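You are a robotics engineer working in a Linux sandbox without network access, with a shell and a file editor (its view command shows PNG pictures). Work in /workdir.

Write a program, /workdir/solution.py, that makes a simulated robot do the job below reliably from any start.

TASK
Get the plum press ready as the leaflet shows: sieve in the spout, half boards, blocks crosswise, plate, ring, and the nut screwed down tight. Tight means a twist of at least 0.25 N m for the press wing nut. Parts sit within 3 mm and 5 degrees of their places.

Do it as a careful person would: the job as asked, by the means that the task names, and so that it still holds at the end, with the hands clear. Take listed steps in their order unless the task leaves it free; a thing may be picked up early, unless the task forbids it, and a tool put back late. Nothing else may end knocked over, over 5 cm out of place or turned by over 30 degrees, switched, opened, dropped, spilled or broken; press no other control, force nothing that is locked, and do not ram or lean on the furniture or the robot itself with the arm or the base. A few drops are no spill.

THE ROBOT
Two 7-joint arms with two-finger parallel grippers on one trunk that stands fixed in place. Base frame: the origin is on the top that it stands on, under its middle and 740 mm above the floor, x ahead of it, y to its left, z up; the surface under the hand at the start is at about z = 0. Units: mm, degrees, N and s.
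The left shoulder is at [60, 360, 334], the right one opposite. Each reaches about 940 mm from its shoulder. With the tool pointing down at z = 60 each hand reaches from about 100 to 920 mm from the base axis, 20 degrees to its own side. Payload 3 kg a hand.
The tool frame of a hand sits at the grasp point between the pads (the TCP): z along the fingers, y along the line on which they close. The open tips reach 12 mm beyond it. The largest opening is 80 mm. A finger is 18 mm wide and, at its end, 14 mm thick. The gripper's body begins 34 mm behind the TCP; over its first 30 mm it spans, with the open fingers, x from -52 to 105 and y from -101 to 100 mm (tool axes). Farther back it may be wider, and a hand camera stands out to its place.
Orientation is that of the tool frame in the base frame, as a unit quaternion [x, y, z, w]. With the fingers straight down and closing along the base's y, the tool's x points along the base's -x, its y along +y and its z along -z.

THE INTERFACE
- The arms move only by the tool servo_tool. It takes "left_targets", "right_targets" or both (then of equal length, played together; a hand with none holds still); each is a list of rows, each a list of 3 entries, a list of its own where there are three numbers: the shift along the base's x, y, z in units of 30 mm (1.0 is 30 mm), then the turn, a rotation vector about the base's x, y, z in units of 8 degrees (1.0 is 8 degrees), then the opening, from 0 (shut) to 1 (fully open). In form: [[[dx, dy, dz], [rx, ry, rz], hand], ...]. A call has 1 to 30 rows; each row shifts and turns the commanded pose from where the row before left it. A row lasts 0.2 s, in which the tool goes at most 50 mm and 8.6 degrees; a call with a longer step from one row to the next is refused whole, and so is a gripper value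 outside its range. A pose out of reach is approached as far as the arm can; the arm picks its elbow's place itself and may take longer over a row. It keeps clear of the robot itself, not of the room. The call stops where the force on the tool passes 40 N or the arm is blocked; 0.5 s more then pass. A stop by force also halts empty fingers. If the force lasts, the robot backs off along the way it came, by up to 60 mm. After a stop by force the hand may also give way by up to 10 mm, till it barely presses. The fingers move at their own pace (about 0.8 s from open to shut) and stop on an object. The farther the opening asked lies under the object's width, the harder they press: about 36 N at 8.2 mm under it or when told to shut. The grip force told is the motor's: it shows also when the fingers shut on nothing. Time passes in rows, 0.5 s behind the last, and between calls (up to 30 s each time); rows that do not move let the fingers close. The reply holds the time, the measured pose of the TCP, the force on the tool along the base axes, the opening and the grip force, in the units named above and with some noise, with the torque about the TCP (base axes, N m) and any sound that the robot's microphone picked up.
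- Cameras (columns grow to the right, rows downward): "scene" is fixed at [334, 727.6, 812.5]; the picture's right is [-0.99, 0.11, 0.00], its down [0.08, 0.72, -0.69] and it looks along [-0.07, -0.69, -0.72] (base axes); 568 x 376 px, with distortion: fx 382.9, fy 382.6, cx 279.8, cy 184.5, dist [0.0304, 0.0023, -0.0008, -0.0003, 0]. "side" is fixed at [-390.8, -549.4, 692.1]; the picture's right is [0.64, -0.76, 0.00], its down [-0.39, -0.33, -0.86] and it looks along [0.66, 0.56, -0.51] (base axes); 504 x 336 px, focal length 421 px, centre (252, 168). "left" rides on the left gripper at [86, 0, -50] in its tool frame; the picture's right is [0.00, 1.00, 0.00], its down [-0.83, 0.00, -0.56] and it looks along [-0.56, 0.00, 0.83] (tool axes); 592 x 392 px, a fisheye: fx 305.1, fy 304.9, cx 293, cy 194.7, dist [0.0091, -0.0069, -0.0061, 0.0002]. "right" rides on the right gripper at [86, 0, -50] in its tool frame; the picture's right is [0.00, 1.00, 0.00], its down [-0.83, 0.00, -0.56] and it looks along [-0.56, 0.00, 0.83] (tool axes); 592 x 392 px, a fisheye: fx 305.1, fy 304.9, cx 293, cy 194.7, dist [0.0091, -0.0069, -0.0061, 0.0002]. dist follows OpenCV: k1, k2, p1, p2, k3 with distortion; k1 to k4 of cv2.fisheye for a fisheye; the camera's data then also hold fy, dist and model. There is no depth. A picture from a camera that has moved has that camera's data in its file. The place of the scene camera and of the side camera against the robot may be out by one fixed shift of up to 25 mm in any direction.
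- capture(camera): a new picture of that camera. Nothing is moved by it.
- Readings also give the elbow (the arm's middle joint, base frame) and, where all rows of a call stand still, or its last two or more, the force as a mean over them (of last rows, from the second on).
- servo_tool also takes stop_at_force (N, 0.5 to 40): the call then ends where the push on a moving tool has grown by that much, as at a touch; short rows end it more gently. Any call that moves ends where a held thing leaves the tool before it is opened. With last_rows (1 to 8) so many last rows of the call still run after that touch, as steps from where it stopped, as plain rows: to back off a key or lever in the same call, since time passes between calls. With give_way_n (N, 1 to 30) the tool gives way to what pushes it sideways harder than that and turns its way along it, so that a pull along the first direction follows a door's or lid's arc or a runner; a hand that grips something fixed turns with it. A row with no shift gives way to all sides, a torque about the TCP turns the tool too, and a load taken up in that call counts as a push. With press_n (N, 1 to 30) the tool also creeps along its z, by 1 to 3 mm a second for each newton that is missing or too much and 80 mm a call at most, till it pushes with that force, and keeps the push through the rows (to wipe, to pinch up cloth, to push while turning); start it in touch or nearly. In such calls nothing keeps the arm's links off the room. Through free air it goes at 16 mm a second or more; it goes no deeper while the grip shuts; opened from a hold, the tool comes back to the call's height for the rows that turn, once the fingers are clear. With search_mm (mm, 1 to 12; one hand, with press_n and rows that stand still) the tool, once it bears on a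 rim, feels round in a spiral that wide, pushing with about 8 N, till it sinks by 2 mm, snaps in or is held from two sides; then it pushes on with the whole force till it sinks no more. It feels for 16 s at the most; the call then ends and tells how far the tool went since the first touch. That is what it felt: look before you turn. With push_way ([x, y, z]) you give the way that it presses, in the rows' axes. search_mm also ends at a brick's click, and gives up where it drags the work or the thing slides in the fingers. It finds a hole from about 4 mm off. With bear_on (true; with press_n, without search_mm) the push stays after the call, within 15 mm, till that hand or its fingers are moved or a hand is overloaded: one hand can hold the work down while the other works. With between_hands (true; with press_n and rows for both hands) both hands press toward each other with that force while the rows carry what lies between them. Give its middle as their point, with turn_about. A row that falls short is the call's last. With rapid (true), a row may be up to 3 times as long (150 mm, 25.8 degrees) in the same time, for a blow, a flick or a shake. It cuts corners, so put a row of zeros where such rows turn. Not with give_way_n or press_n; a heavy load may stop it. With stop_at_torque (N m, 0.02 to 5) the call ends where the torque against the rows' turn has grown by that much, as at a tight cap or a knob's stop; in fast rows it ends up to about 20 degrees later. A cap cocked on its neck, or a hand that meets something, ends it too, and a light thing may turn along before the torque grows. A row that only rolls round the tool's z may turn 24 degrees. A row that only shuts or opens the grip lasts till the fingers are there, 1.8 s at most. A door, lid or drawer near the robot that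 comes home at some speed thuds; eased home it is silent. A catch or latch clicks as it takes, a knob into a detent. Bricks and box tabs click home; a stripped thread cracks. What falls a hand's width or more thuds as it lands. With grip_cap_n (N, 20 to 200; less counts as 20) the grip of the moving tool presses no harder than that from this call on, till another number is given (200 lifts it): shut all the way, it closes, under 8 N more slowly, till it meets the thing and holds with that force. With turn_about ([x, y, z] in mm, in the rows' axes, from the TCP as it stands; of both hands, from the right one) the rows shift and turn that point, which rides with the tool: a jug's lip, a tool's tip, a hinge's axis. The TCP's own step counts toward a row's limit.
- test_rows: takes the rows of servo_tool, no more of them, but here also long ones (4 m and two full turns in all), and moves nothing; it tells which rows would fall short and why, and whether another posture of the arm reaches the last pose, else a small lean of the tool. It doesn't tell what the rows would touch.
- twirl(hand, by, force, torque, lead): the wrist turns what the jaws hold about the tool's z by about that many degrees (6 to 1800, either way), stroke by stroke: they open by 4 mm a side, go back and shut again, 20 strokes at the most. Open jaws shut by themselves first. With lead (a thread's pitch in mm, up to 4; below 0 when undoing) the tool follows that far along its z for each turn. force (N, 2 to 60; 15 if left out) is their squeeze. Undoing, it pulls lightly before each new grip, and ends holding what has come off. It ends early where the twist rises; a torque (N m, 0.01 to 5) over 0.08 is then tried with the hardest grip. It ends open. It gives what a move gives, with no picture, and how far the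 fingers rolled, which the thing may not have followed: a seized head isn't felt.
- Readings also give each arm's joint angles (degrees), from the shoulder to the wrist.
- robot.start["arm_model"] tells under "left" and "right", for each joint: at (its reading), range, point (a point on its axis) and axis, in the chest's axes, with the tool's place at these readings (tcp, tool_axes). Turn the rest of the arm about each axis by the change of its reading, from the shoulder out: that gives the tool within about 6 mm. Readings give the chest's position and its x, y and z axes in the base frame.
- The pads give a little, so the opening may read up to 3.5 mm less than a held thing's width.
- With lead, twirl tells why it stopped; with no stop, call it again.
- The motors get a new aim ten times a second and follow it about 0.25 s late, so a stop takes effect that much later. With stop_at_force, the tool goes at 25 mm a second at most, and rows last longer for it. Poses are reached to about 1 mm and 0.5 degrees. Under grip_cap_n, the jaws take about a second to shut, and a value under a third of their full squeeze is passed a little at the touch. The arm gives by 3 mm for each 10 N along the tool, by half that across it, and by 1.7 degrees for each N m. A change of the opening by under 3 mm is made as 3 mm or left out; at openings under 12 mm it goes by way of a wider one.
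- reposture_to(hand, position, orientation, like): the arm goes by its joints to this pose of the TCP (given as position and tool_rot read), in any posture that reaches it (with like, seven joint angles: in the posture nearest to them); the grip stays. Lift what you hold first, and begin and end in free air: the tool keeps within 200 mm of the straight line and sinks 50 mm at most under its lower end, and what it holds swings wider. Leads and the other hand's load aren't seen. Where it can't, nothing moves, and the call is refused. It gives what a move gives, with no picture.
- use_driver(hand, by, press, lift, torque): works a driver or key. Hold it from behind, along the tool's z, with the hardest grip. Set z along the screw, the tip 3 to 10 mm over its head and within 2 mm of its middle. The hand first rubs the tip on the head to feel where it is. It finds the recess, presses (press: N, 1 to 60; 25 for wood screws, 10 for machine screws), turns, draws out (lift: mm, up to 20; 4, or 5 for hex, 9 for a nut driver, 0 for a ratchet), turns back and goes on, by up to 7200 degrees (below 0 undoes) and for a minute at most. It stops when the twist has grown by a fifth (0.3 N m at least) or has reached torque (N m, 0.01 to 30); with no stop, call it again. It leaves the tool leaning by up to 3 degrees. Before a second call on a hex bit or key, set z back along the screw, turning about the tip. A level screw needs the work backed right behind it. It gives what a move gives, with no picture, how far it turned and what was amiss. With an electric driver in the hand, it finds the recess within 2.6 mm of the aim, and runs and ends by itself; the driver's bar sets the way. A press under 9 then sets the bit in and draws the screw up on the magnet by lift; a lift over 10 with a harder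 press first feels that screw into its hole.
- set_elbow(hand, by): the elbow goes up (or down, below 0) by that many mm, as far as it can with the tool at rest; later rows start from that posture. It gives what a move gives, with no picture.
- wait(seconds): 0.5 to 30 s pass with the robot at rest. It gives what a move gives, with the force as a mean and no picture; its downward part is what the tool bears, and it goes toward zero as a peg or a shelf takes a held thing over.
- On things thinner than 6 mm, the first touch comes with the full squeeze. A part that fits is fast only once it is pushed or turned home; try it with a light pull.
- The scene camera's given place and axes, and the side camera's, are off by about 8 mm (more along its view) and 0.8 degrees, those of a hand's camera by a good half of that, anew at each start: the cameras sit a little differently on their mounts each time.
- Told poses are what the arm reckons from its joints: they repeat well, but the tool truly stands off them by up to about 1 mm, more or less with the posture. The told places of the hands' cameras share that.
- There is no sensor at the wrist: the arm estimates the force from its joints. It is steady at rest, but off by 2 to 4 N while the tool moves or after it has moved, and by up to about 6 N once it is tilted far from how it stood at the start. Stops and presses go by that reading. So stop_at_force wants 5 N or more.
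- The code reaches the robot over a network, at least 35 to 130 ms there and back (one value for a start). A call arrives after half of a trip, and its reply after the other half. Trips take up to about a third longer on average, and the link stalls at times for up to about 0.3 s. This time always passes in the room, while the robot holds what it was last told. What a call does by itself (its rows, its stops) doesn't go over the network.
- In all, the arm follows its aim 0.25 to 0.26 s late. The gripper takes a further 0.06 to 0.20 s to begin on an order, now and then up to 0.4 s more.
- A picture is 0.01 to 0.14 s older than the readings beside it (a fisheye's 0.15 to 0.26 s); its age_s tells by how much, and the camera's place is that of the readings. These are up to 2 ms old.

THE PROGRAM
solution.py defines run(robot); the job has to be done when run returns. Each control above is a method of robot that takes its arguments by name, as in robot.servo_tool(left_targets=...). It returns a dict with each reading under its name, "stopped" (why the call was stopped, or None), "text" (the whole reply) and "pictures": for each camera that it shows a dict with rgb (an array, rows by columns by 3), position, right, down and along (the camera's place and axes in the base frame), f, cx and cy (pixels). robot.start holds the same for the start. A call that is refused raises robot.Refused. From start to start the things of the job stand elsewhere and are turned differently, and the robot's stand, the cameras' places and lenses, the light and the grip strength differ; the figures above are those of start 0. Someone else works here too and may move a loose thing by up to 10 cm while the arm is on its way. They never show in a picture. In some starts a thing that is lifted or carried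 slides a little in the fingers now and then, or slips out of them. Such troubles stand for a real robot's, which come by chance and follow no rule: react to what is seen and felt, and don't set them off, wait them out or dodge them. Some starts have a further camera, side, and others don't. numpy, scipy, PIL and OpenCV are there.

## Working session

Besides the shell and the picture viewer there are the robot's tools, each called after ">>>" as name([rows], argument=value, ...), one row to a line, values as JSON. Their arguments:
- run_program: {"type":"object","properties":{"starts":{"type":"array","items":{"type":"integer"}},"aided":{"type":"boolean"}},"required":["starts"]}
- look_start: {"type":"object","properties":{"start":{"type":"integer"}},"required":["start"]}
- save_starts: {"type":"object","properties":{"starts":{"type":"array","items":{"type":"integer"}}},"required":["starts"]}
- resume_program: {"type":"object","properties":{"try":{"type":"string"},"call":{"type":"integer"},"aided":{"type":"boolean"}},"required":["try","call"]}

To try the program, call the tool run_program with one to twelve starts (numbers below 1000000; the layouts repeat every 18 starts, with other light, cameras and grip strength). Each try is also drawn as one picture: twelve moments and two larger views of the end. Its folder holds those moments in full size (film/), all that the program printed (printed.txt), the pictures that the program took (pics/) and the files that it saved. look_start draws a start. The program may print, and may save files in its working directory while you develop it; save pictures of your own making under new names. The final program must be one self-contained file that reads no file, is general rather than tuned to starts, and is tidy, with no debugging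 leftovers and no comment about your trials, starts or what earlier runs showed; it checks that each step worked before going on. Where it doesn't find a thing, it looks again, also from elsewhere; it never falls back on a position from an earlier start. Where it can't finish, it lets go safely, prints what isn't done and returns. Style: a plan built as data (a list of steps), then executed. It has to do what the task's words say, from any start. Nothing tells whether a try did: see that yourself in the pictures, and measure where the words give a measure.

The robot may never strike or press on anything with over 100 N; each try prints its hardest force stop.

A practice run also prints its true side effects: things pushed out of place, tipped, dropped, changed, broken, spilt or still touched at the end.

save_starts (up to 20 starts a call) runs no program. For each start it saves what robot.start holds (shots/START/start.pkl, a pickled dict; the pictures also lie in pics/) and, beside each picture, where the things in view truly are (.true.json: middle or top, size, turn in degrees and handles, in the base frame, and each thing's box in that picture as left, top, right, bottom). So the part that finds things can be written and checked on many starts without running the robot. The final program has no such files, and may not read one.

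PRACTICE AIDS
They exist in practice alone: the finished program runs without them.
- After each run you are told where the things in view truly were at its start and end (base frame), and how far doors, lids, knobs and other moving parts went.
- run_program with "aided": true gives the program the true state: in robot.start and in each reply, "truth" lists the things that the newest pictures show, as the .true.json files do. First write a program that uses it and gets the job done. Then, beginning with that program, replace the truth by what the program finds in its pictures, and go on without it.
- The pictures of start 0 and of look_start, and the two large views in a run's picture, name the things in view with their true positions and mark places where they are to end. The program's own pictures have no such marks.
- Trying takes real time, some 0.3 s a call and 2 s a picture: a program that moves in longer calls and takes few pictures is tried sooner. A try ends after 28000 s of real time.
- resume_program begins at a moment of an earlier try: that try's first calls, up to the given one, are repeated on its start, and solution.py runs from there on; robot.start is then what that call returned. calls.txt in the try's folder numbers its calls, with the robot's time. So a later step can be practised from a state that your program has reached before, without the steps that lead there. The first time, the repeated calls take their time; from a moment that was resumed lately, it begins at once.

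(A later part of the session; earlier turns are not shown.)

```bash
cd /workdir && cat src/d_motion.py
```

```text
# ---------------------------------------------------------------- the arms

ROW_MM, ROW_DEGREES, FULL_OPENING = 30.0, 8.0, 80.0
BASE_SPACE, SHOULDER_SPACE = 103.0, 145.0  # how near a hand may come to an arm's upright axis and to its shoulder


class Setback(Exception):
    """Something did not go as planned, and has to be looked at again."""


class NoWay(Setback):
    """A move was not begun, as no clear way was found for it."""


def clearance(balls, bodies):
    """For each set of balls (x, y, z, radius), the least gap to the bodies."""
    flat = balls.reshape(-1, 4)
    gaps = np.full(len(flat), FAR)
    for body in bodies:
        size = norm(body.shape.high - body.shape.low) / 2
        near = np.flatnonzero(norm(flat[:, :3] - body.middle) - flat[:, 3] < size + FAR)
        gaps[near] = np.minimum(gaps[near], body.distance(flat[near, :3], flat[near, 3]))
    return gaps.reshape(balls.shape[:2]).min(1)


def carried(poses, balls):
    points = np.einsum("nij,mj->nmi", poses[:, :3, :3], balls[:, :3]) + poses[:, None, :3, 3]
    return np.concatenate([points, np.broadcast_to(balls[:, 3:], (*points.shape[:2], 1))], 2)


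class Linkage:
    """The kinematics of one arm, for many postures at once."""

    def __init__(self, start, name):
        model = start["arm_model"][name]
        chest = pose(start["chest position"])
        chest[:3, :3] = np.transpose(start["chest axes"])
        self.at = np.array(model["at"])
        self.low, self.high = np.transpose(model["range"])
        self.points = put(chest, np.array(model["point"]))
        self.axes = unit(np.array(model["axis"]) @ chest[:3, :3].T)
        self.tcp = put(chest, np.array(model["tcp"]))
        self.tool_axes = chest[:3, :3] @ np.transpose(model["tool_axes"])

    def forward(self, joints):
        turn, shift = np.tile(np.eye(3), (len(joints), 1, 1)), 0
        points, axes = [], []
        for point, axis, angle in zip(self.points, self.axes, np.radians(joints - self.at).T):
            points.append(turn @ point + shift)
            axes.append(turn @ axis)
            turn = turn @ Rotation.from_rotvec(angle[:, None] * axis).as_matrix()
            shift = points[-1] - turn @ point
        return turn @ self.tcp + shift, turn @ self.tool_axes, np.stack(points, 1), np.stack(axes, 1)

    def solve(self, poses, joints):
        """Joint angles near the given ones for each pose, and by how much they miss it."""
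        for _ in range(25):
            tcp, turn, points, axes = self.forward(joints)
            miss = np.c_[(poses[:, :3, 3] - tcp) / 300,
                         Rotation.from_matrix(poses[:, :3, :3] @ turn.transpose(0, 2, 1)).as_rotvec()]
            slopes = np.concatenate([np.cross(axes, tcp[:, None] - points) / 300, axes], 2)
            for _ in range(2):
                damped = slopes.transpose(0, 2, 1) @ slopes + 1e-3 * np.eye(6)
                step = (slopes @ np.linalg.solve(damped, miss[..., None]))[..., 0]
                slopes = slopes * ~(((joints <= self.low) & (step < 0)) | ((joints >= self.high) & (step > 0)))[..., None]
            step /= np.maximum(1, np.abs(step).max(1, keepdims=True) / 0.35)
            joints = np.clip(joints + np.degrees(step), self.low, self.high)
        return joints, 300 * norm(miss)

    def balls(self, joints):
        """The wrist and the forearm as balls."""
        _, _, points, axes = self.forward(joints)
        wrist, elbow, pitch = points[:, 4], points[:, 3], axes[:, 5]
        centres = [wrist + share * (elbow - wrist) for share in (0, 0.2, 0.4, 0.7)]
        centres += [wrist + 70 * pitch, wrist - 70 * pitch]
        return np.concatenate([np.stack(centres, 1), np.full((len(joints), len(centres), 1), 66.0)], 2)


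class Arm:
    """One arm with its hand and camera.  `readings` is shared by both arms."""

    def __init__(self, robot, readings, name):
        self.robot, self.readings, self.name = robot, readings, name
        self.side = 1 if name == "left" else -1
        self.linkage = Linkage(robot.start, name)
        self.shoulder = self.linkage.points[0]
        self.mount = np.eye(4)
        self.asked = FULL_OPENING
        self.dice = np.random.default_rng(0)
        self.load = None  # the part held, with its pose in the tool frame
        self.load_width = 0.0
        self.lost = None  # the part that has slipped out, where it was last known to be

    def reading(self, name):
        return np.array(self.readings[f"{self.name}_{name}"])

    @property
    def pose(self):
        frame = pose(self.reading("position"))
        frame[:3, :3] = Rotation.from_quat(self.reading("tool_rot")).as_matrix()
        return frame

    @property
    def width(self):
        return float(self.reading("width"))

    def note(self, reply):
        """Takes in the robot's reply, and tells why the call was stopped, if it was."""
        self.readings.update(reply)
        if self.load and self.width < max(self.load_width - 6, self.load_width / 2):
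            self.lost, self.load = Part(self.load.shape, self.pose @ self.load.pose, self.load.kind), None
            raise Setback(f"the {self.lost.kind.name} slipped out of the hand")
        return reply["stopped"]

    def look(self):
        self.note(self.robot.wait(seconds=0.5))
        return View(self.robot.capture(camera=self.name)["pictures"][self.name], self.mount, self.width)

    # Paths run straight in polar terms: radius, bearing and height from the shoulder, then the
    # hand's heading against that bearing, its tilt and its roll.

    def polar(self, frames):
        offset = frames[..., :3, 3] - self.shoulder
        yaw, tilt, roll = Rotation.from_matrix(frames[..., :3, :3] @ DOWN[:3, :3]).as_euler("ZYX", degrees=True).T
        heading = wrap(yaw - bearing(offset), -45 * self.side)
        return np.stack([norm(offset[..., :2]), bearing(offset), frames[..., 2, 3], heading, tilt, roll], -1)

    def from_polar(self, terms):
        radius, azimuth, z, heading, tilt, roll = np.transpose(terms)
        outward = pose(self.shoulder * [1, 1, 0], azimuth) @ pose(np.c_[radius, 0 * z, z], heading, tilt, roll)
        return outward @ DOWN

    def path(self, corners, step=16.0):
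        terms = [corners[0]]
        for a, b in zip(corners, corners[1:]):
            length = norm((b - a) * [1, np.radians(max(a[0], b[0])), 1, 2, 3, 3])
            terms += list(np.linspace(a, b, int(np.ceil(length / step)) + 1)[1:])
        return self.from_polar(terms)

    def judge(self, poses, opening, bodies, load=None):
        """For each pose of the hand, the gap to the bodies and how awkward it is (inf: out of reach)."""
        poses = np.asarray(poses)
        terms = self.polar(poses)
        seeds = np.tile([0.0, 15, 0, 125, 0, 50, 0], (len(poses), 1))
        seeds[:, [0, 2, 6]] = self.side * terms[:, [1, 1, 3]] * [-0.5, -0.45, 0.9]
        joints, miss = self.linkage.solve(poses, seeds)
        hand = carried(poses, hand_balls(round(opening)))
        gap = np.minimum(clearance(hand, bodies), clearance(self.linkage.balls(joints), bodies))
        if load:
            gap = np.minimum(gap, clearance(carried(poses @ load.pose, load.shape.outline), bodies))
        offsets = hand[..., :3] - self.shoulder * np.array([[1, 1, 1], [1, -1, 1]])[:, None, None]
        own = (np.minimum(norm(offsets[..., :2]) - BASE_SPACE, norm(offsets) - SHOULDER_SPACE) - hand[..., 3]).min((0, 2))
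        low = (hand[..., 2] - hand[..., 3] - 3 * (hand_balls(round(opening))[:, 2] < -10)).min(1)
        spare = np.minimum(joints - self.linkage.low, self.linkage.high - joints).min(1)
        strain = (2 * ramp(spare, 15, 0) + 3 * ramp(joints[:, 5], 30, 0) + 2 * ramp(own, 20, 0)
                  + (terms[:, 3] / 120) ** 2 + 3 * ramp(np.abs(terms[:, 3]), 100, 140) + (terms[:, 0] / 600) ** 2)
        return gap, np.where((miss < 1) & (own > 0) & (low > 0.5) & (spare > 0.5), strain, np.inf)

    def rows(self, poses):
        rows = []
        for a, b in zip(poses, poses[1:]):
            shift, turn = between(a, b)
            rows.append([list(shift / ROW_MM), list(turn / ROW_DEGREES), self.asked / FULL_OPENING])
        return rows

    def reaches(self, poses, last):
        """Asks the robot whether the hand can go from where it is through these poses."""
        chosen = np.unique(np.linspace(0, len(poses) - 1, 29).round().astype(int))
        rows = self.rows([self.pose, *poses[chosen], last])
        return "fall short" not in self.robot.test_rows(**{f"{self.name}_targets": rows})["text"]

    def play(self, rows, **options):
        for first in range(0, len(rows), 30):
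            stopped = self.note(self.robot.servo_tool(**{f"{self.name}_targets": rows[first:first + 30]}, **options))
            if stopped:
                return stopped
        return None

    def slide(self, goal, step=10.0, **options):
        """A short, straight move.  Tells why it was stopped, if it was."""
        shift, turn = between(self.pose, goal)
        count = int(max(norm(shift) / step, 3 * norm(turn) / step)) + 1
        row = [list(shift / count / ROW_MM), list(turn / count / ROW_DEGREES), self.asked / FULL_OPENING]
        return self.play([row] * count, **options)

    def feel_to(self, goal, step):
        """Moves toward the goal till something is met, and tells how far short it stays.
        After a stop it yields a little to the side; the stop counts once it repeats at the same place."""
        short, unloaded = np.inf, self.reading("wrist_force")
        for _ in range(6):
            stopped = self.slide(goal, step, stop_at_force=7)
            before, short = short, norm(between(self.pose, goal)[0])
            if not stopped or short < 2.5 or short > before - 1.5:
                break
            goal = shifted(goal, *np.clip(0.12 * (self.reading("wrist_force") - unloaded)[:2], -0.8, 0.8))
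        return short

    def screw(self, angle, step, **options):
        """Turns the hand clockwise about the upright."""
        count = round(abs(angle) / step)
        row = [[0, 0, 0], [0, 0, -angle / count / ROW_DEGREES], self.asked / FULL_OPENING]
        return self.play([row] * count, **options)

    def set_jaws(self, opening):
        if opening != self.asked:
            self.asked = min(float(opening), FULL_OPENING)
            self.play(self.rows([self.pose] * 3))

    def routes(self, start, goal, opening, bodies):
        """The clear ways from one pose to another, best first, each with its gaps.
        Plain arches are tried first, then arches that swerve at both ends."""
        a, b = self.polar(start), self.polar(goal)
        levels = sorted({max(a[2], b[2], level) for level in (0, 130, 230, 340, 400)})

        def arch(first, last, z):
            return [a, first, *[np.r_[end[:2], max(z, end[2]), end[3:]] for end in (first, last)], last, b]

        def swerve(end):
            change = self.dice.normal(size=6) * [45, 7, 30, 20, 8, 0] + [15, 0, 50, -0.15 * end[3], 0, 0]
            return end + change * self.dice.random()

        ways, roomy = [], False
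        options = [[a, b]] + [arch(a, b, z) for z in levels]
        for _ in range(5):
            for corners in options:
                poses = self.path(corners)
                gap, strain = self.judge(poses, opening, bodies, self.load)
                least = np.min([np.where(norm((poses - poses[end])[:, :3, 3]) < 130, bound, FAR)
                                for end, bound in ((0, gap[0] - 1), (-1, max(gap[-1] - 1, 0)))], 0)
                if np.all(gap > np.minimum(least, 5)) and np.isfinite(strain[1:]).all():
                    ways.append(((1 + 0.3 * strain[1:] + 8 * ramp(gap[1:], 30, 0) ** 2).sum(), poses, gap))
                    roomy |= np.all(gap > np.minimum(least, 15))
            if roomy:
                break
            options = [arch(swerve(a), swerve(b), self.dice.choice(levels)) for _ in range(12)]
        return [way[1:] for way in sorted(ways, key=lambda way: way[0])]

    def travel(self, goal, bodies, opening=None, then=None):
        """Goes to the goal by a clear way, the slower the nearer it passes to things, and has the
        jaws at `opening` there.  The pose `then` has to be in reach from the goal."""
        opening = self.asked if opening is None else opening
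        narrow = min(self.asked, opening)
        for poses, gap in self.routes(self.pose, goal, self.width if self.load else narrow, bodies)[:4]:
            if self.reaches(poses, goal if then is None else then):
                break
        else:
            raise NoWay(f"the {self.name} arm has no clear way")
        moves = [between(a, b) for a, b in zip(poses, poses[1:])]
        paces = np.clip(0.7 * np.minimum(gap[:-1], gap[1:]), 7, 40)
        times = np.cumsum([0] + [max(norm(shift) / pace, norm(turn) / min(8, pace / 3), 1e-6)
                                 for (shift, turn), pace in zip(moves, paces)])
        ticks = np.linspace(0, times[-1], int(times[-1]) + 2)
        timed = np.transpose([np.interp(ticks, times, column) for column in self.polar(poses).T])
        self.set_jaws(narrow)
        stopped = self.play(self.rows(self.from_polar(timed)))
        shift, turn = between(self.pose, goal)
        if stopped or norm(shift) > 8 or norm(turn) > 4:
            raise Setback(f"the {self.name} arm was held up: {stopped}")
        self.set_jaws(opening)
```

```bash
cd /workdir && cat src/e_task.py
```

```text
# ---------------------------------------------------------------- the job

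HOVER = 45.0  # height over a grasp from which the hand looks at it
ROOM_TO_TAKE, ROOM_TO_LEAVE = 13.0, 7.0  # how much wider than the part the jaws open
DETOUR = 14.0  # the cost of setting a part down to take it anew
TWIST, PITCH = 0.5, 1.75  # N m to which the nut is tightened; mm it sinks in a turn
ATTEMPTS = 12


@dataclass(frozen=True)
class Step:
    """One step of the leaflet.  `at` and `yaw` are the part's place in the frame of the press;
    on the way there, the hand halts and aims with the part's foot at each of the `halts`."""
    title: str
    action: str
    kind: str = ""
    at: tuple = (0, 0, 0)
    yaw: float = 0.0
    halts: tuple = ()


@dataclass
class Grasp:
    arm: Arm
    part: Part
    grip: Grip
    hold: np.ndarray  # the tool in the frame of the part
    cost: float

    def tool(self, height=0.0):
        return shifted(self.part.pose @ self.hold, z=height)


def turns(kind):
    """The turns that leave a part looking the same."""
    return [pose(yaw=yaw) for yaw in range(0, 360, kind.period or 15)]


def fingers_at(spot, heading, tilt, roll=0):
    """The pose of a hand that has the lowest edge of its fingers at the spot;
    with a roll, the lowest corner of its wide open fingers."""
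    corner = np.stack(np.broadcast_arrays(-9 * np.sign(tilt), -(FULL_OPENING / 2 + 14) * np.sign(roll), 12), -1)
    return pose(spot, heading, tilt, roll) @ DOWN @ pose(-corner)


def holds(grip):
    """The tool poses of a grip in the frame of the part, each with its cost."""
    for heading, along, tilt in product(grip.headings, grip.alongs, grip.tilts):
        yield pose(grip.spot, heading) @ fingers_at((along, 0, 0), 0, tilt), 0.02 * abs(tilt) + (along / 25) ** 2


def touches_on(part, dice):
    """Many poses in which a finger of the open hand bears on the top of the part, and how askew each is."""
    share, heading, tilt, roll = dice.uniform([-1, 0, -33, -42], [1, 360, 55, 42], (12000, 4)).T
    size, points = part.shape.high - part.shape.low, put(part.pose, part.shape.points)
    spots = points.mean(0) + np.outer(share, part.pose[:3, size.argmax()] * (size.max() / 2 - 16))
    spots[:, 2] = [points[norm((points - spot)[:, :2]) < 19, 2].max(initial=0) for spot in spots]
    return fingers_at(spots, heading, tilt, roll), np.abs(np.abs(roll) - 10) / 30 + 2 * np.abs(share)


def cost_of(arm, tools, opening, bodies, heights, least):
    """How cramped and awkward it is to come down to each pose from these heights (inf: it can't be done)."""
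    tools = np.array(tools)
    costs = np.zeros(len(tools))
    for height, first in product(heights, range(0, len(tools), 500)):
        live = first + np.flatnonzero(np.isfinite(costs[first:first + 500]))
        if len(live):
            gap, strain = arm.judge(shifted(tools[live], z=height), opening, bodies)
            cramp = np.where(gap > least, 8 * (least + 0.3) / (np.maximum(gap, least) + 0.3), np.inf)
            costs[live] += (strain + cramp) / (1 + 2 * (height > 0))
    return costs


def gaps_on_way(part, shift, bodies):
    """The part's gaps to the bodies at even steps of a straight move."""
    poses = np.array([shifted(part.pose, *share * shift) for share in np.linspace(0, 1, 2 + int(norm(shift) / 10))])
    return clearance(carried(poses, part.shape.outline), bodies)


def error_of(part, goal):
    """How far the part is from the goal, in mm and in degrees."""
    off = inv(goal) @ part.pose
    lean = np.degrees(np.arccos(min(off[2, 2], 1)))
    period = part.kind.period
    spin = abs(wrap(bearing(off[:, 0]) * 360 / period) * period / 360) if period else 0
    return norm(put(off, part.shape.middle * (UP if period < 360 else 1)) - part.shape.middle), np.hypot(lean, spin)


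class Job:
    def __init__(self, robot):
        self.robot = robot
        readings = dict(robot.start)
        self.arms = [Arm(robot, readings, name) for name in ("left", "right")]
        self.fixed = [Body(MAST, pose())] + [Body(ARM_FOOT, pose(arm.shoulder * [1, 1, 0])) for arm in self.arms]
        self.press = self.leaflet = self.active = None
        self.loose = []
        self.done = {}  # the steps that are done, each with the part that it has put in place
        self.mishaps = Counter()  # how often each grip has failed

    @property
    def placed(self):
        return [part for part in self.done.values() if part]

    def bodies(self, *without):
        known = [*self.fixed, self.press, self.leaflet, *self.loose, *self.placed]
        return [body for body in known if body and body not in without]

    def hiders(self, *without):
        loads = [Body(arm.load.shape, arm.pose @ arm.load.pose) for arm in self.arms
                 if arm.load and arm.load not in without]
        return self.bodies(*without) + loads

    # ---- moving

    def park(self, arm):
        y = self.press.pose[1, 3] + 540 * arm.side if self.press else arm.shoulder[1]
        arm.travel(pose((330, y, 400), tilt=20) @ DOWN, self.bodies())

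    def move(self, arm, goal, opening=None, then=None):
        """Moves one arm while the other keeps out of the way."""
        if self.active not in (None, arm):
            self.park(self.active)
        self.active = arm
        arm.travel(goal, self.bodies(), opening, then)

    def look_at(self, arm, point, distance, yaw=0.0, tilt=34.0):
        camera = pose(point, yaw, tilt) @ DOWN @ pose(-CAMERA[:3, 3]) @ CAMERA @ pose((0, 0, -distance))
        self.move(arm, camera @ inv(CAMERA))
        return arm.look()

    # ---- finding things

    def find_press(self, step):
        """Finds the press and the leaflet, and learns on the press how each camera sits on its hand."""
        views = []
        for x, y in ((330, 280), (450, 200), (300, 450)):
            for arm in self.arms:
                self.active = None
                views.append(self.look_at(arm, (x, y * arm.side, 0), 480))
            self.press = find_press(views, self.fixed)
            if self.press:
                break
        else:
            raise Setback("the press is not to be seen")
        self.active = self.arms[0]
        for arm in self.arms[::-1]:
            middle = put(self.press.pose, RIM * UP)
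            ahead = bearing(middle - arm.shoulder)
            close = [self.look_at(arm, middle, distance, ahead + arm.side * heading, tilt) for heading, tilt, distance
                     in ((70, 34, 260), (70, 10, 330), (-70, 34, 260), (-70, 5, 270))]
            settle(close, self.press, [10, 10, 0, 0, 0, 3], 24, calibrate=True)
            guesses = [self.press.pose @ pose(yaw=yaw) for yaw in range(-12, 13, 2)]
            best_of(close, self.press, guesses, [2, 2, 0, 0, 0, 1], 0, about=self.press.pose)
            close.append(self.look_at(arm, (middle[0] + 10, middle[1] + 240 * arm.side, 0), 440))
            if settle(close, self.press, [10, 10, 0, 0, 0, 3], 6, calibrate=True) < 0.55:
                raise Setback("what was found is not the press")
            views += close
        self.fixed.append(Body(WALLS, pose(self.press.pose[:3, 3])))
        self.leaflet = find_leaflet(views, self.bodies(self.leaflet))
        for view in (views[-6], views[-1]):
            self.take_stock(view)

    def missing(self):
        known = self.loose + self.placed + [arm.load for arm in self.arms if arm.load]
        return [kind for kind in KINDS.values() if sum(part.kind is kind for part in known) < kind.count]

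    def take_stock(self, view):
        """Adds the missing parts that this picture shows."""
        found = [part for kind in self.missing() for part in find_parts(view, kind, self.hiders())]
        for part in sorted(found, key=lambda part: -part.fit):
            points = put(part.pose, part.shape.points)
            if part.kind in self.missing() and all(other.distance(points).min() > -3 for other in self.bodies()) \
                    and all(norm(other.middle - part.middle) > 20 for other in self.loose):
                self.loose.append(part)

    def search(self, near=None):
        """Looks over the table from more and more places till no part is missing."""
        x, y, _ = self.press.pose[:3, 3]
        spots = [(x + dx, y + side * dy) for dx, dy in ((10, 240), (150, 200), (-90, 150), (60, 400), (170, 40))
                 for side in (1, -1)]
        if near is not None:
            spots = sorted([tuple(near[:2]), *spots], key=lambda spot: ((spot[1] < y) != (near[1] < y), norm(spot - near[:2])))[:4]
        for spot in spots:
            if not self.missing():
                return
            try:
                self.take_stock(self.look_at(self.arms[int(spot[1] < y)], (*spot, 0), 440))
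            except Setback:
                continue

    def press_in(self, view):
        """The press as it stands in this picture, which cancels the arm's own errors."""
        press = Body(PRESS, self.press.pose)
        fit = settle([view], press, [2, 2, 1, 0, 0, 0.5], 6, self.hiders(self.press))
        return press.pose if fit > 0.4 else self.press.pose

    def see_load(self, arm, view):
        """Finds how the part lies between the fingers."""
        tool, load = arm.pose, arm.load
        slips = sorted(product(range(-18, 19, 6), (0,), (-6, 0, 6), (0,), range(-36, 37, 9), (0,)), key=norm)
        part = Part(load.shape, tool @ load.pose, load.kind)
        fit = best_of([view], part, [tool @ twist(slip) @ load.pose for slip in slips],
                      [6, 1, 6, 2, 10, 2], 18, about=tool, enough=load.kind.sharp)
        if fit < 0.75 * load.kind.sharp:
            raise Setback(f"the {load.kind.name} is not to be seen in the hand")
        load.pose = inv(tool) @ part.pose

    # ---- taking a part

    def grasps(self, parts, goal, bodies):
        """Grasps on these parts, best first; those that can also put the part at the goal lead."""
        kind, grasps = parts[0].kind, []
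        spins = turns(kind)
        others = {part: [body for body in bodies if body is not part] for part in parts}
        parts = [part for part in parts if gaps_on_way(part, HOVER * UP, others[part])[1:].min() > -1]
        for arm, grip in product(self.arms, kind.grips):
            tools, costs = map(np.array, zip(*[(spin @ hold, cost) for hold, cost in holds(grip) for spin in spins]))
            placing = cost_of(arm, goal @ tools, grip.width + ROOM_TO_LEAVE, self.bodies(*self.loose), (0, 30, 70), 0.8)
            placing = placing.reshape(-1, len(spins)).min(1).repeat(len(spins))
            costs += np.minimum(placing, DETOUR) + 0.5 * (arm is not self.active) + 2 * self.mishaps[grip]
            for part in parts:
                total = costs + 2 * (arm.side * (part.middle[1] - goal[1, 3]) < 0) + cost_of(
                    arm, part.pose @ tools, grip.width + ROOM_TO_TAKE, others[part], (0, HOVER / 2, HOVER), 3.5)
                grasps += [Grasp(arm, part, grip, tools[i], total[i])
                           for i in np.argsort(total)[:3] if np.isfinite(total[i])]
        return sorted(grasps, key=lambda grasp: grasp.cost)

    def reach(self, arm, tool, opening=None):
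        """Brings the hand over a pose, if there is a way to it."""
        try:
            self.move(arm, shifted(tool, z=HOVER), opening, tool)
        except NoWay:
            return False
        return True

    def confirm(self, arm, part):
        """Looks whether the part under the hand still lies where it was seen."""
        expected = part.middle
        if settle([arm.look()], part, [6, 6, 1, 0, 0, 6 * (part.kind.period > 0)], 15, self.hiders(part)) < 0.9 * part.kind.sharp:
            self.loose.remove(part)
            arm.lost = part
            raise Setback(f"the {part.kind.name} is not where it was")
        if norm(part.middle - expected) > 3:
            raise Setback(f"the {part.kind.name} has shifted")

    def drags(self, part, goal):
        """Ways to draw a part into the open under a fingertip: arm, touch and shift."""
        others = self.bodies(part)
        shifts = [np.r_[way, 0] for length in (35, 70, 105, 140) for way in arc(length, 0, 360, 17)[:-1]]
        ends = {Part(part.shape, shifted(part.pose, *shift), part.kind): shift for shift in shifts
                if (gaps := gaps_on_way(part, shift, others)).min() > min(gaps[0] - 0.5, 4) and gaps[-1] > 8}
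        grasps = self.grasps(list(ends), goal, others) if ends else []
        touches, leans = touches_on(part, self.active.dice)
        starts = {arm: leans + cost_of(arm, touches, FULL_OPENING, others, (-2, HOVER), 3.5) for arm in self.arms}
        for end in dict.fromkeys(g.part for g in sorted(grasps, key=lambda g: g.cost + norm(ends[g.part]) / 25)):
            for arm in sorted(self.arms, key=lambda arm: starts[arm].min()):
                best = np.argsort(starts[arm])[:80]
                costs = starts[arm][best] + sum(
                    cost_of(arm, shifted(touches[best], *share * ends[end]), FULL_OPENING, others, (-2,), 3.5) / 5
                    for share in np.linspace(0.2, 1, 5))
                if np.isfinite(costs).any():
                    yield arm, touches[best[costs.argmin()]], ends[end]

    def draw_out(self, parts, goal):
        for part in parts:
            for arm, touch, shift in islice(self.drags(part, goal), 8):
                if self.reach(arm, touch, FULL_OPENING):
                    self.confirm(arm, part)
                    arm.slide(shifted(touch, z=8))
                    arm.slide(shifted(touch, z=-8), 2, stop_at_force=6)
                    arm.slide(shifted(arm.pose, *shift), 5, press_n=8, push_way=[0, 0, -1], stop_at_force=15)
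                    part.pose = shifted(part.pose, *between(touch, arm.pose)[0][:2])
                    arm.slide(shifted(arm.pose, z=HOVER))
                    raise Setback(f"the {part.kind.name} had to be drawn into the open")
        raise Setback(f"no {parts[0].kind.name} is within reach")

    def take(self, kind, goal):
        parts = [part for part in self.loose if part.kind is kind]
        if not parts:
            raise Setback(f"no {kind.name} is to be seen")
        grasp = next((grasp for grasp in self.grasps(parts, goal, self.bodies())[:30]
                      if self.reach(grasp.arm, grasp.tool(), grasp.grip.width + ROOM_TO_TAKE)), None)
        if not grasp:
            self.draw_out(parts, goal)
        arm, part, opening = grasp.arm, grasp.part, grasp.arm.asked
        self.confirm(arm, part)
        arm.slide(grasp.tool(30))
        arrived = arm.feel_to(grasp.tool(), 5) < 3
        if arrived:
            arm.set_jaws(0)
        self.loose.remove(part)
        if not arrived or not -4.5 < arm.width - grasp.grip.width < 1.5:
            self.mishaps[grasp.grip] += 1
            arm.lost = part
            arm.set_jaws(opening)
            arm.slide(grasp.tool(HOVER))
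            raise Setback(f"the {kind.name} was not caught")
        arm.load, arm.load_width = Part(kind.shape, inv(grasp.hold), kind), arm.width
        arm.slide(grasp.tool(HOVER))
        self.see_load(arm, arm.look())
        return arm

    # ---- putting it in its place

    def let_go(self, arm):
        part, arm.load = Part(arm.load.shape, arm.pose @ arm.load.pose, arm.load.kind), None
        arm.set_jaws(arm.width + ROOM_TO_LEAVE + 1)
        arm.slide(shifted(arm.pose, z=HOVER), 8)
        return part

    def free_spots(self, arm):
        """A few roomy spots on the table at a handy distance from the arm."""
        x, y = np.meshgrid(np.arange(-170, 171, 20), np.arange(-420, 421, 20))
        spots = np.c_[x.ravel(), y.ravel(), np.zeros(x.size)] + self.press.pose[:3, 3]
        room = clearance(np.c_[spots + 15 * UP, np.full(x.size, 60)][:, None], self.bodies())
        costs = 100 / np.maximum(room, 0.1) + np.abs(norm((spots - arm.shoulder)[:, :2]) - 380) / 100
        chosen = []
        for i in np.argsort(costs):
            if room[i] > 2 and len(chosen) < 5 and all(norm(spots[i] - spot) > 70 for spot in chosen):
                chosen.append(spots[i])
        return chosen

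    def set_aside(self, arm, goal):
        """Puts the part down where it can be taken in a way that suits the goal."""
        load = arm.load
        parts = [Part(load.shape, pose(spot, yaw), load.kind)
                 for spot in self.free_spots(arm) for yaw in range(0, 360, 30)]
        costs = dict(zip(parts, cost_of(arm, [part.pose @ inv(load.pose) for part in parts],
                                        arm.width + ROOM_TO_LEAVE, self.bodies(), (0, HOVER), 5)))
        grasps = self.grasps([part for part in parts if np.isfinite(costs[part])], goal, self.bodies())
        for place in dict.fromkeys(g.part for g in sorted(grasps, key=lambda g: g.cost + costs[g.part])):
            if self.reach(arm, place.pose @ inv(load.pose)):
                break
        else:
            raise Setback("there is no free spot on the table")
        self.see_load(arm, arm.look())
        tool = place.pose @ inv(load.pose)
        arm.slide(shifted(tool, z=15))
        if arm.feel_to(shifted(tool, z=-1), 3) > 8:
            arm.slide(shifted(tool, z=HOVER))
            raise Setback(f"the {load.kind.name} met something above the table")
        self.loose.append(self.let_go(arm))

    def deliver(self, arm, step):
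        """Brings the held part to its place.  Tells whether that can be done with this grasp."""
        load = arm.load
        places = [pose(step.at, step.yaw) @ spin for spin in turns(load.kind)]
        costs = cost_of(arm, self.press.pose @ places @ inv(load.pose), arm.width + ROOM_TO_LEAVE,
                        self.bodies(), (0, 30, 70), 0)
        press = self.press.pose

        def aim(height):
            return press @ shifted(place, z=height - step.at[2]) @ inv(load.pose)

        for place in [places[i] for i in np.argsort(costs)[:5] if np.isfinite(costs[i])]:
            try:
                self.move(arm, aim(step.halts[0]), then=aim(step.at[2]))
                break
            except NoWay:
                continue
        else:
            return False
        for height in step.halts:
            for attempt in range(4):
                if (attempt or height != step.halts[0]) and arm.feel_to(aim(height), 5) > 4:
                    arm.slide(shifted(arm.pose, z=20))
                    raise Setback(f"the {step.kind} met something on its way")
                view = arm.look()
                self.see_load(arm, view)
                press = self.press_in(view)
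                if np.isinf(cost_of(arm, [aim(step.at[2])], arm.width + ROOM_TO_LEAVE, self.bodies(), (0, 30), -1)):
                    raise Setback(f"the {step.kind} has slid in the fingers")
                shift, turn = between(arm.pose, aim(height))
                if norm(shift[:2]) < 0.8 and norm(turn) < 1.5:
                    break
        arm.slide(aim(step.halts[-1] - 2), 3)
        if arm.feel_to(aim(step.at[2] - 1), 2.5) > 3.5:
            arm.slide(aim(step.halts[-1]), 5)
            raise Setback(f"the {step.kind} did not go in")
        return True

    def view_cross(self, spot):
        """Five pictures straight down on a spot, a little apart from each other."""
        cross = [(0, 0), (50, 0), (0, 50), (-50, 0), (0, -50)]
        options = []
        for arm, z, yaw in product(self.arms, (320, 380, 440), range(0, 360, 30)):
            tools = np.array([pose((*spot[:2], z), yaw) @ pose((x + 35, y, 0), tilt=34) @ DOWN @ pose(-CAMERA[:3, 3])
                              for x, y in cross])
            gap, strain = arm.judge(tools, FULL_OPENING, self.bodies())
            if gap.min() > 35 and np.isfinite(strain).all():
                options.append((strain.max() + z / 60 + (arm is not self.active), arm, tools))
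        for _, arm, tools in sorted(options, key=lambda option: option[0])[:6]:
            try:
                return [self.move(arm, tool, FULL_OPENING) or arm.look() for tool in tools]
            except NoWay:
                continue
        return []

    def recover(self, step):
        for arm in self.arms:
            if arm.lost:
                part, arm.lost = arm.lost, None
                arm.slide(shifted(arm.pose, z=20))
                self.search(part.middle)
        if not any(part.kind.name == step.kind for part in self.loose + [arm.load for arm in self.arms if arm.load]):
            self.survey(step)

    def fit_part(self, step):
        kind, place = KINDS[step.kind], pose(step.at, step.yaw)
        self.recover(step)
        arm = next((arm for arm in self.arms if arm.load), None) or self.take(kind, self.press.pose @ place)
        if not self.deliver(arm, step):
            self.set_aside(arm, self.press.pose @ place)
            raise Setback(f"the {kind.name} has to be taken another way")
        part = self.let_go(arm)
        self.loose.append(part)
        view = arm.look()
        part.fit = settle([view], part, [3, 3, 1.5, 2, 2, 3 * (kind.period > 0)], 10, self.hiders(part))
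        distance, angle = error_of(part, self.press_in(view) @ place)
        if part.fit < 0.3 or distance > 2.5 or angle > 4:
            raise Setback(f"the {kind.name} lies {distance:.1f} mm and {angle:.1f} degrees off")
        return self.loose.pop()

    def see_nut(self, arm, nut):
        """Finds how far the nut is down the spindle and how its wings stand.  Gives the press's pose."""
        view = arm.look()
        guesses = [shifted(nut.pose, z=z) @ pose(yaw=yaw)
                   for z in (0, -4, 4, -8, 8, -12) for yaw in (0, 15, -15, 30, -30, 45)]
        if best_of([view], nut, guesses, [2, 2, 4, 2, 2, 10], 10, self.hiders(nut), enough=nut.kind.sharp) < 0.45:
            raise Setback("the nut is not to be seen on the spindle")
        return self.press_in(view)

    def tighten(self, step):
        """Turns the nut by two wing tips, half a turn at a time, till it takes the full twist."""
        nut = self.placed[-1]
        grip = nut.kind.grips[0]
        opening, hold = grip.width + ROOM_TO_TAKE, next(holds(grip))[0]

        def upright(press, yaw):
            return pose((*press[:2, 3], nut.pose[2, 3]), bearing(nut.pose[:, 0]) + yaw) @ hold

        def strain(arm, yaw):
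            stroke = np.array([upright(self.press.pose, yaw - turned) for turned in range(0, 220, 18)])
            unbroken = np.all(np.diff(arm.polar(stroke)[:, 3]) < 0)
            return cost_of(arm, stroke, opening, self.bodies(nut), (0,), 2).max() if unbroken else np.inf

        arm, yaw = min(product(self.arms, range(0, 360, 90)), key=lambda way: strain(*way) + (way[0] is not self.active))
        self.move(arm, shifted(upright(self.press.pose, yaw), z=HOVER), opening)
        start = upright(self.see_nut(arm, nut), yaw)
        for _ in range(int(2 * (nut.pose[2, 3] - step.at[2]) / PITCH) + 4):
            if arm.feel_to(start, 5) > 3:
                arm.slide(shifted(arm.pose, z=HOVER))
                raise Setback("the fingers met something beside the nut")
            arm.set_jaws(0)
            caught = abs(arm.width - grip.width) < 3
            ended = not caught or arm.screw(180, 7.5, stop_at_torque=TWIST)
            arm.set_jaws(opening)
            if ended:
                break
            arm.screw(-180, 22.5)
            start = shifted(start, z=-PITCH / 2)
        felt = caught and arm.note(self.robot.twirl(hand=arm.name, by=20, force=60, torque=TWIST, lead=PITCH))
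        nut.pose, arm.asked = arm.pose @ inv(hold), arm.width
        arm.set_jaws(opening)
        arm.slide(shifted(arm.pose, z=HOVER))
        press = self.see_nut(arm, nut)
        if "torque asked" not in (felt or "") or (inv(press) @ nut.pose)[2, 3] > step.at[2] + 3:
            raise Setback("the nut is not yet down and tight")

    def clear(self, step):
        self.park(self.active)


ABOVE = SPINDLE_TOP + 14
PLAN = [
    Step("find the press and its parts", "find_press"),
    Step("sieve in the spout", "fit_part", "sieve", (SPOUT, 0, SPOUT_TOP - 18), 0, (SPOUT_TOP + 14,)),
    *[Step(f"{which} half board", "fit_part", "board", (0, 0, PLUMS), yaw, (ABOVE, RIM + 10))
      for which, yaw in (("far", 0), ("near", 180))],
    *[Step(f"layer {layer + 1}, block {number + 1}", "fit_part", "block",
           (0, side, z) if yaw == 0 else (side, 0, z), yaw, (ABOVE, z + 22))
      for layer, (z, yaw) in enumerate(((178, 0), (195, 90), (212, 0)))
      for number, side in enumerate((-32, 32) if yaw == 0 else (32, -32))],
    Step("plate", "fit_part", "plate", (0, 0, 234), 0, (ABOVE,)),
    Step("ring", "fit_part", "ring", (0, 0, 255), 0, (ABOVE,)),
    Step("nut on the spindle", "fit_part", "nut", (0, 0, 274.3), 0, (ABOVE,)),
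    Step("nut screwed down tight", "tighten", "nut", (0, 0, 264)),
    Step("hands clear", "clear"),
]


def run(robot):
    job = Job(robot)
    setbacks = Counter()
    while todo := [step for step in PLAN if step not in job.done]:
        step = todo[0]
        try:
            job.done[step] = getattr(job, step.action)(step)
        except (Setback, robot.Refused) as setback:
            print(f"{step.title}: {setback}")
            setbacks[step] += 1
            if setbacks[step] == ATTEMPTS:
                print("Not done:", "; ".join(step.title for step in todo))
                return
    print("The press is ready.")
```

```bash
cd /workdir; echo ------; cat dev/debug.py; echo ------; cat dev/build.py dev/resume.py dev/ed.py
```

```text
------


# ======== development logging
import time as _time, pickle as _pickle, traceback as _tb
np.set_printoptions(precision=1, suppress=True, linewidth=200)
_LOG = []; _J = []; _N = [0]; _ST = []
def _say(*a):
    t = _J[0].arms[0].readings['t'] if _J else 0
    _LOG.append(f'[{_N[0]} {t:.0f}] ' + ' '.join(str(x) for x in a))
    open('debug.txt', 'w').write('\n'.join(_LOG) + '\n')
def _six(a, b): return np.r_[between(a, b)]
def _wrap(cls, name, show):
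    f = getattr(cls, name)
    def g(*a, **k):
        r = f(*a, **k); show(r, *a, **k); return r
    setattr(cls, name, g)
_settle = settle
def settle(views, body, slack, sweep, hiders=(), about=None, calibrate=False):
    p0 = body.pose; f = _settle(views, body, slack, sweep, hiders, about, calibrate)
    nm = body.kind.name if hasattr(body, 'kind') else 'press' if body.shape is PRESS else 'leaflet'
    if slack[0] != 8:
        _say('   fit', nm, 'in hand' if about is not None else '', f'{f:.2f}', 'moved', _six(p0, body.pose), 'at', body.pose[:3, 3], np.r_[between(np.eye(4), views[0].mount)] if calibrate else '', 'pic', getattr(views[0], 'n', 0))
        _ST.append((getattr(views[0], 'n', 0), nm, p0, body.pose, f, views[0].mount.copy()))
    return f
_best_of = best_of
def best_of(views, body, guesses, *a, **k):
    global settle
    p0 = body.pose; keep = settle; cnt = [0]
    def counted(*x, **y): cnt[0] += 1; return _settle(*x, **y)
    settle = counted
    try: f = _best_of(views, body, guesses, *a, **k)
    finally: settle = keep
    nm = body.kind.name if hasattr(body, 'kind') else 'press'
    _say('   fit', nm, 'in hand' if k.get('about') is not None and nm != 'press' else '', f'{f:.2f}', 'moved', _six(p0, body.pose), 'at', body.pose[:3, 3], 'pic', getattr(views[0], 'n', 0), f'best of {cnt[0]}' * (cnt[0] > 1))
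    _ST.append((getattr(views[0], 'n', 0), nm, p0, body.pose, f, views[0].mount.copy()))
    return f
def _lk(r, arm): r.n = _N[0]; _PIC.append((_N[0], arm.name, arm.width))
_PIC = []
_wrap(Arm, 'look', _lk)
_wrap(Arm, 'travel', lambda r, arm, goal, *a: _say('  travel', arm.name, arm.polar(goal).round(), 'err', _six(goal, arm.pose), 'q', arm.reading('joint angles').round()))
_wrap(Arm, 'slide', lambda r, arm, goal, *a, **k: (k or r) and _say('  slide', arm.name, 'err', _six(goal, arm.pose), 'F', arm.reading('wrist_force'), 'w', arm.width, r))
_sj = Arm.set_jaws
def _sj2(arm, o):
    c = o != arm.asked; _sj(arm, o)
    if c: _say('  jaws', round(o, 1), '->', arm.width, 'F', arm.reading('wrist_force'))
Arm.set_jaws = _sj2
_wrap(Arm, 'reaches', lambda r, arm, *a: r or _say('  NOT REACHED', _LAST[0]['text'].split('(')[-1][:80]))
_wrap(Job, '__init__', lambda r, job, *a: _J.append(job))
_eo = error_of
def error_of(part, goal):
    r = _eo(part, goal); _say('  ERROR', part.kind.name, np.round(r, 1), _six(goal, part.pose)[:3]); return r
_LAST = [None]; _TR = []
_wrap(Job, 'reach', lambda r, job, arm, tool, o=None: r and _say('  REACH', arm.name, arm.polar(tool).round(), 'opening', o))
def _survey(job, step):
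    arm = job.active; middle = put(job.press.pose, 200 * UP)
    for h in (70, 0, -70):
        try: job.look_at(arm, middle, 260, bearing(middle - arm.shoulder) + h, 34 if h else 10)
        except Setback: pass
    raise _Quit()
class _Quit(Exception): pass
if not hasattr(Job, 'survey'): Job.survey = _survey
class _Robot:
    def __init__(s, r): s.r = r
    def __getattr__(s, n):
        f = getattr(s.r, n)
        if n in ('start', 'Refused'): return f
        def g(**k):
            _N[0] += 1; r = _LAST[0] = f(**k)
            if n == 'capture' and r.get('truth'): _TR.append((_N[0], r['truth']))
            if r.get('sound') or 'sound' in r.get('text', '') or 'hear' in r.get('text', ''): _say('  SOUND', [l for l in r['text'].split('\n') if 'sound' in l or 'hear' in l])
            if n == 'twirl': _say('  twirl', k, {x: r[x] for x in r if x in ('stopped', 'fingers rolled', 'strokes') or x.startswith(k['hand']) and x.split('_')[1] in ('position', 'torque', 'width', 'wrist')}, r['text'][:300].split('\n')[0])
            if r.get('stopped'): _say('  STOPPED', n, r['stopped'])
            return r
        return g
def _state(job):
    return dict(press=job.press.pose, leaflet=job.leaflet and job.leaflet.pose, mounts=[a.mount for a in job.arms], active=job.active.name, asked=[a.asked for a in job.arms],
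                loose=[(p.kind.name, p.pose) for p in job.loose], done=[(s.title, p and (p.kind.name, p.pose)) for s, p in job.done.items()], loads=[a.load and (a.load.kind.name, a.load.pose, a.load_width) for a in job.arms], lost=[a.lost and (a.lost.kind.name, a.lost.pose) for a in job.arms])
_STATES = []
def _mark(name):
    f = getattr(Job, name)
    def g(job, step):
        if job.press: _STATES.append((_N[0], step.title, _state(job)))
        _say('STEP', step.title)
        try: return f(job, step)
        except Exception as e: _say('SETBACK', repr(e)); raise
    setattr(Job, name, g)
for _n in {s.action for s in PLAN}: _mark(_n)
class _Resumed:
    def __init__(s, r): s.r = r; s.start = dict(r.start, arm_model=ARM_MODEL)
    def __getattr__(s, n): return getattr(s.r, n)
_run = run
RESUME = EXPERIMENT = None
def run(robot):
    global PLAN
    if RESUME:
        n, title, s = _pickle.loads(RESUME); _N[0] = n
        full = PLAN
        if EXPERIMENT: Job.experiment = EXPERIMENT; PLAN = [Step('experiment', 'experiment')] + PLAN[:getattr(EXPERIMENT, 'then', 0)]; _mark('experiment')
        def init(r, job, *a):
            part = lambda e: e and Part(KINDS[e[0]].shape, e[1], KINDS[e[0]])
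            job.press = Body(PRESS, s['press']); job.leaflet = Body(LEAFLET, s['leaflet'])
            for a, m, o, l, x in zip(job.arms, s['mounts'], s['asked'], s.get('loads', (None, None)), s.get('lost', (None, None))): a.mount[:] = m; a.asked = o; a.load = part(l); a.load_width = l[2] if l else 0; a.lost = part(x)
            job.active = [a for a in job.arms if a.name == s['active']][0]
            job.loose = [part(e) for e in s['loose']]
            job.done = {x: part(e) for x, e in zip(full, [None] + s['placed'])} if 'placed' in s else {[x for x in full if x.title == t][0]: part(e) for t, e in s['done']}
        _wrap(Job, '__init__', init)
        robot = _Resumed(robot)
    try: _run(_Robot(robot))
    except _Quit: print('quit')
    finally: _say('END cpu', round(_time.process_time())); _pickle.dump((_ST, _STATES, _PIC, _TR), open('debug.pkl', 'wb'))
------
import glob,sys
out=sys.argv[1] if len(sys.argv)>1 else '/workdir/dev/sol.py'
open(out,'w').write(''.join(open(f).read() for f in sorted(glob.glob('/workdir/src/*.py'))+sys.argv[2:]))
# usage: resume.py run call [experiment.py] : builds solution.py that resumes from the last step mark at or before that call; prints the call to resume from
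import sys,pickle,subprocess
run,call=sys.argv[1],int(sys.argv[2])
D=pickle.load(open(f'/workdir/runs/{run}/debug.pkl','rb'))
e=[x for x in D[1] if x[0]<=call][-1]
m=pickle.load(open('/workdir/shots/0/start.pkl','rb'))['arm_model']
open('/workdir/tmp/resume.py','w').write(f'\nARM_MODEL = {m!r}\nRESUME = {pickle.dumps(e)!r}\n')
subprocess.run(['python','/workdir/dev/build.py','/workdir/solution.py','/workdir/dev/debug.py','/workdir/tmp/resume.py']+sys.argv[3:])
print(e[0],e[1])
A,B,C,D,E,G='src/a_geometry.py','src/b_shapes.py','src/c_vision.py','src/d_motion.py','src/e_task.py','dev/debug.py'
def sub(path, old, new):
    s=open(path).read(); assert s.count(old)==1,(path,old,s.count(old)); open(path,'w').write(s.replace(old,new))
def cut(path, a, b, new):
    s=open(path).read(); assert s.count(a)==1,(a,s.count(a)); i=s.index(a); j=s.index(b,i); open(path,'w').write(s[:i]+new+s[j:])
```

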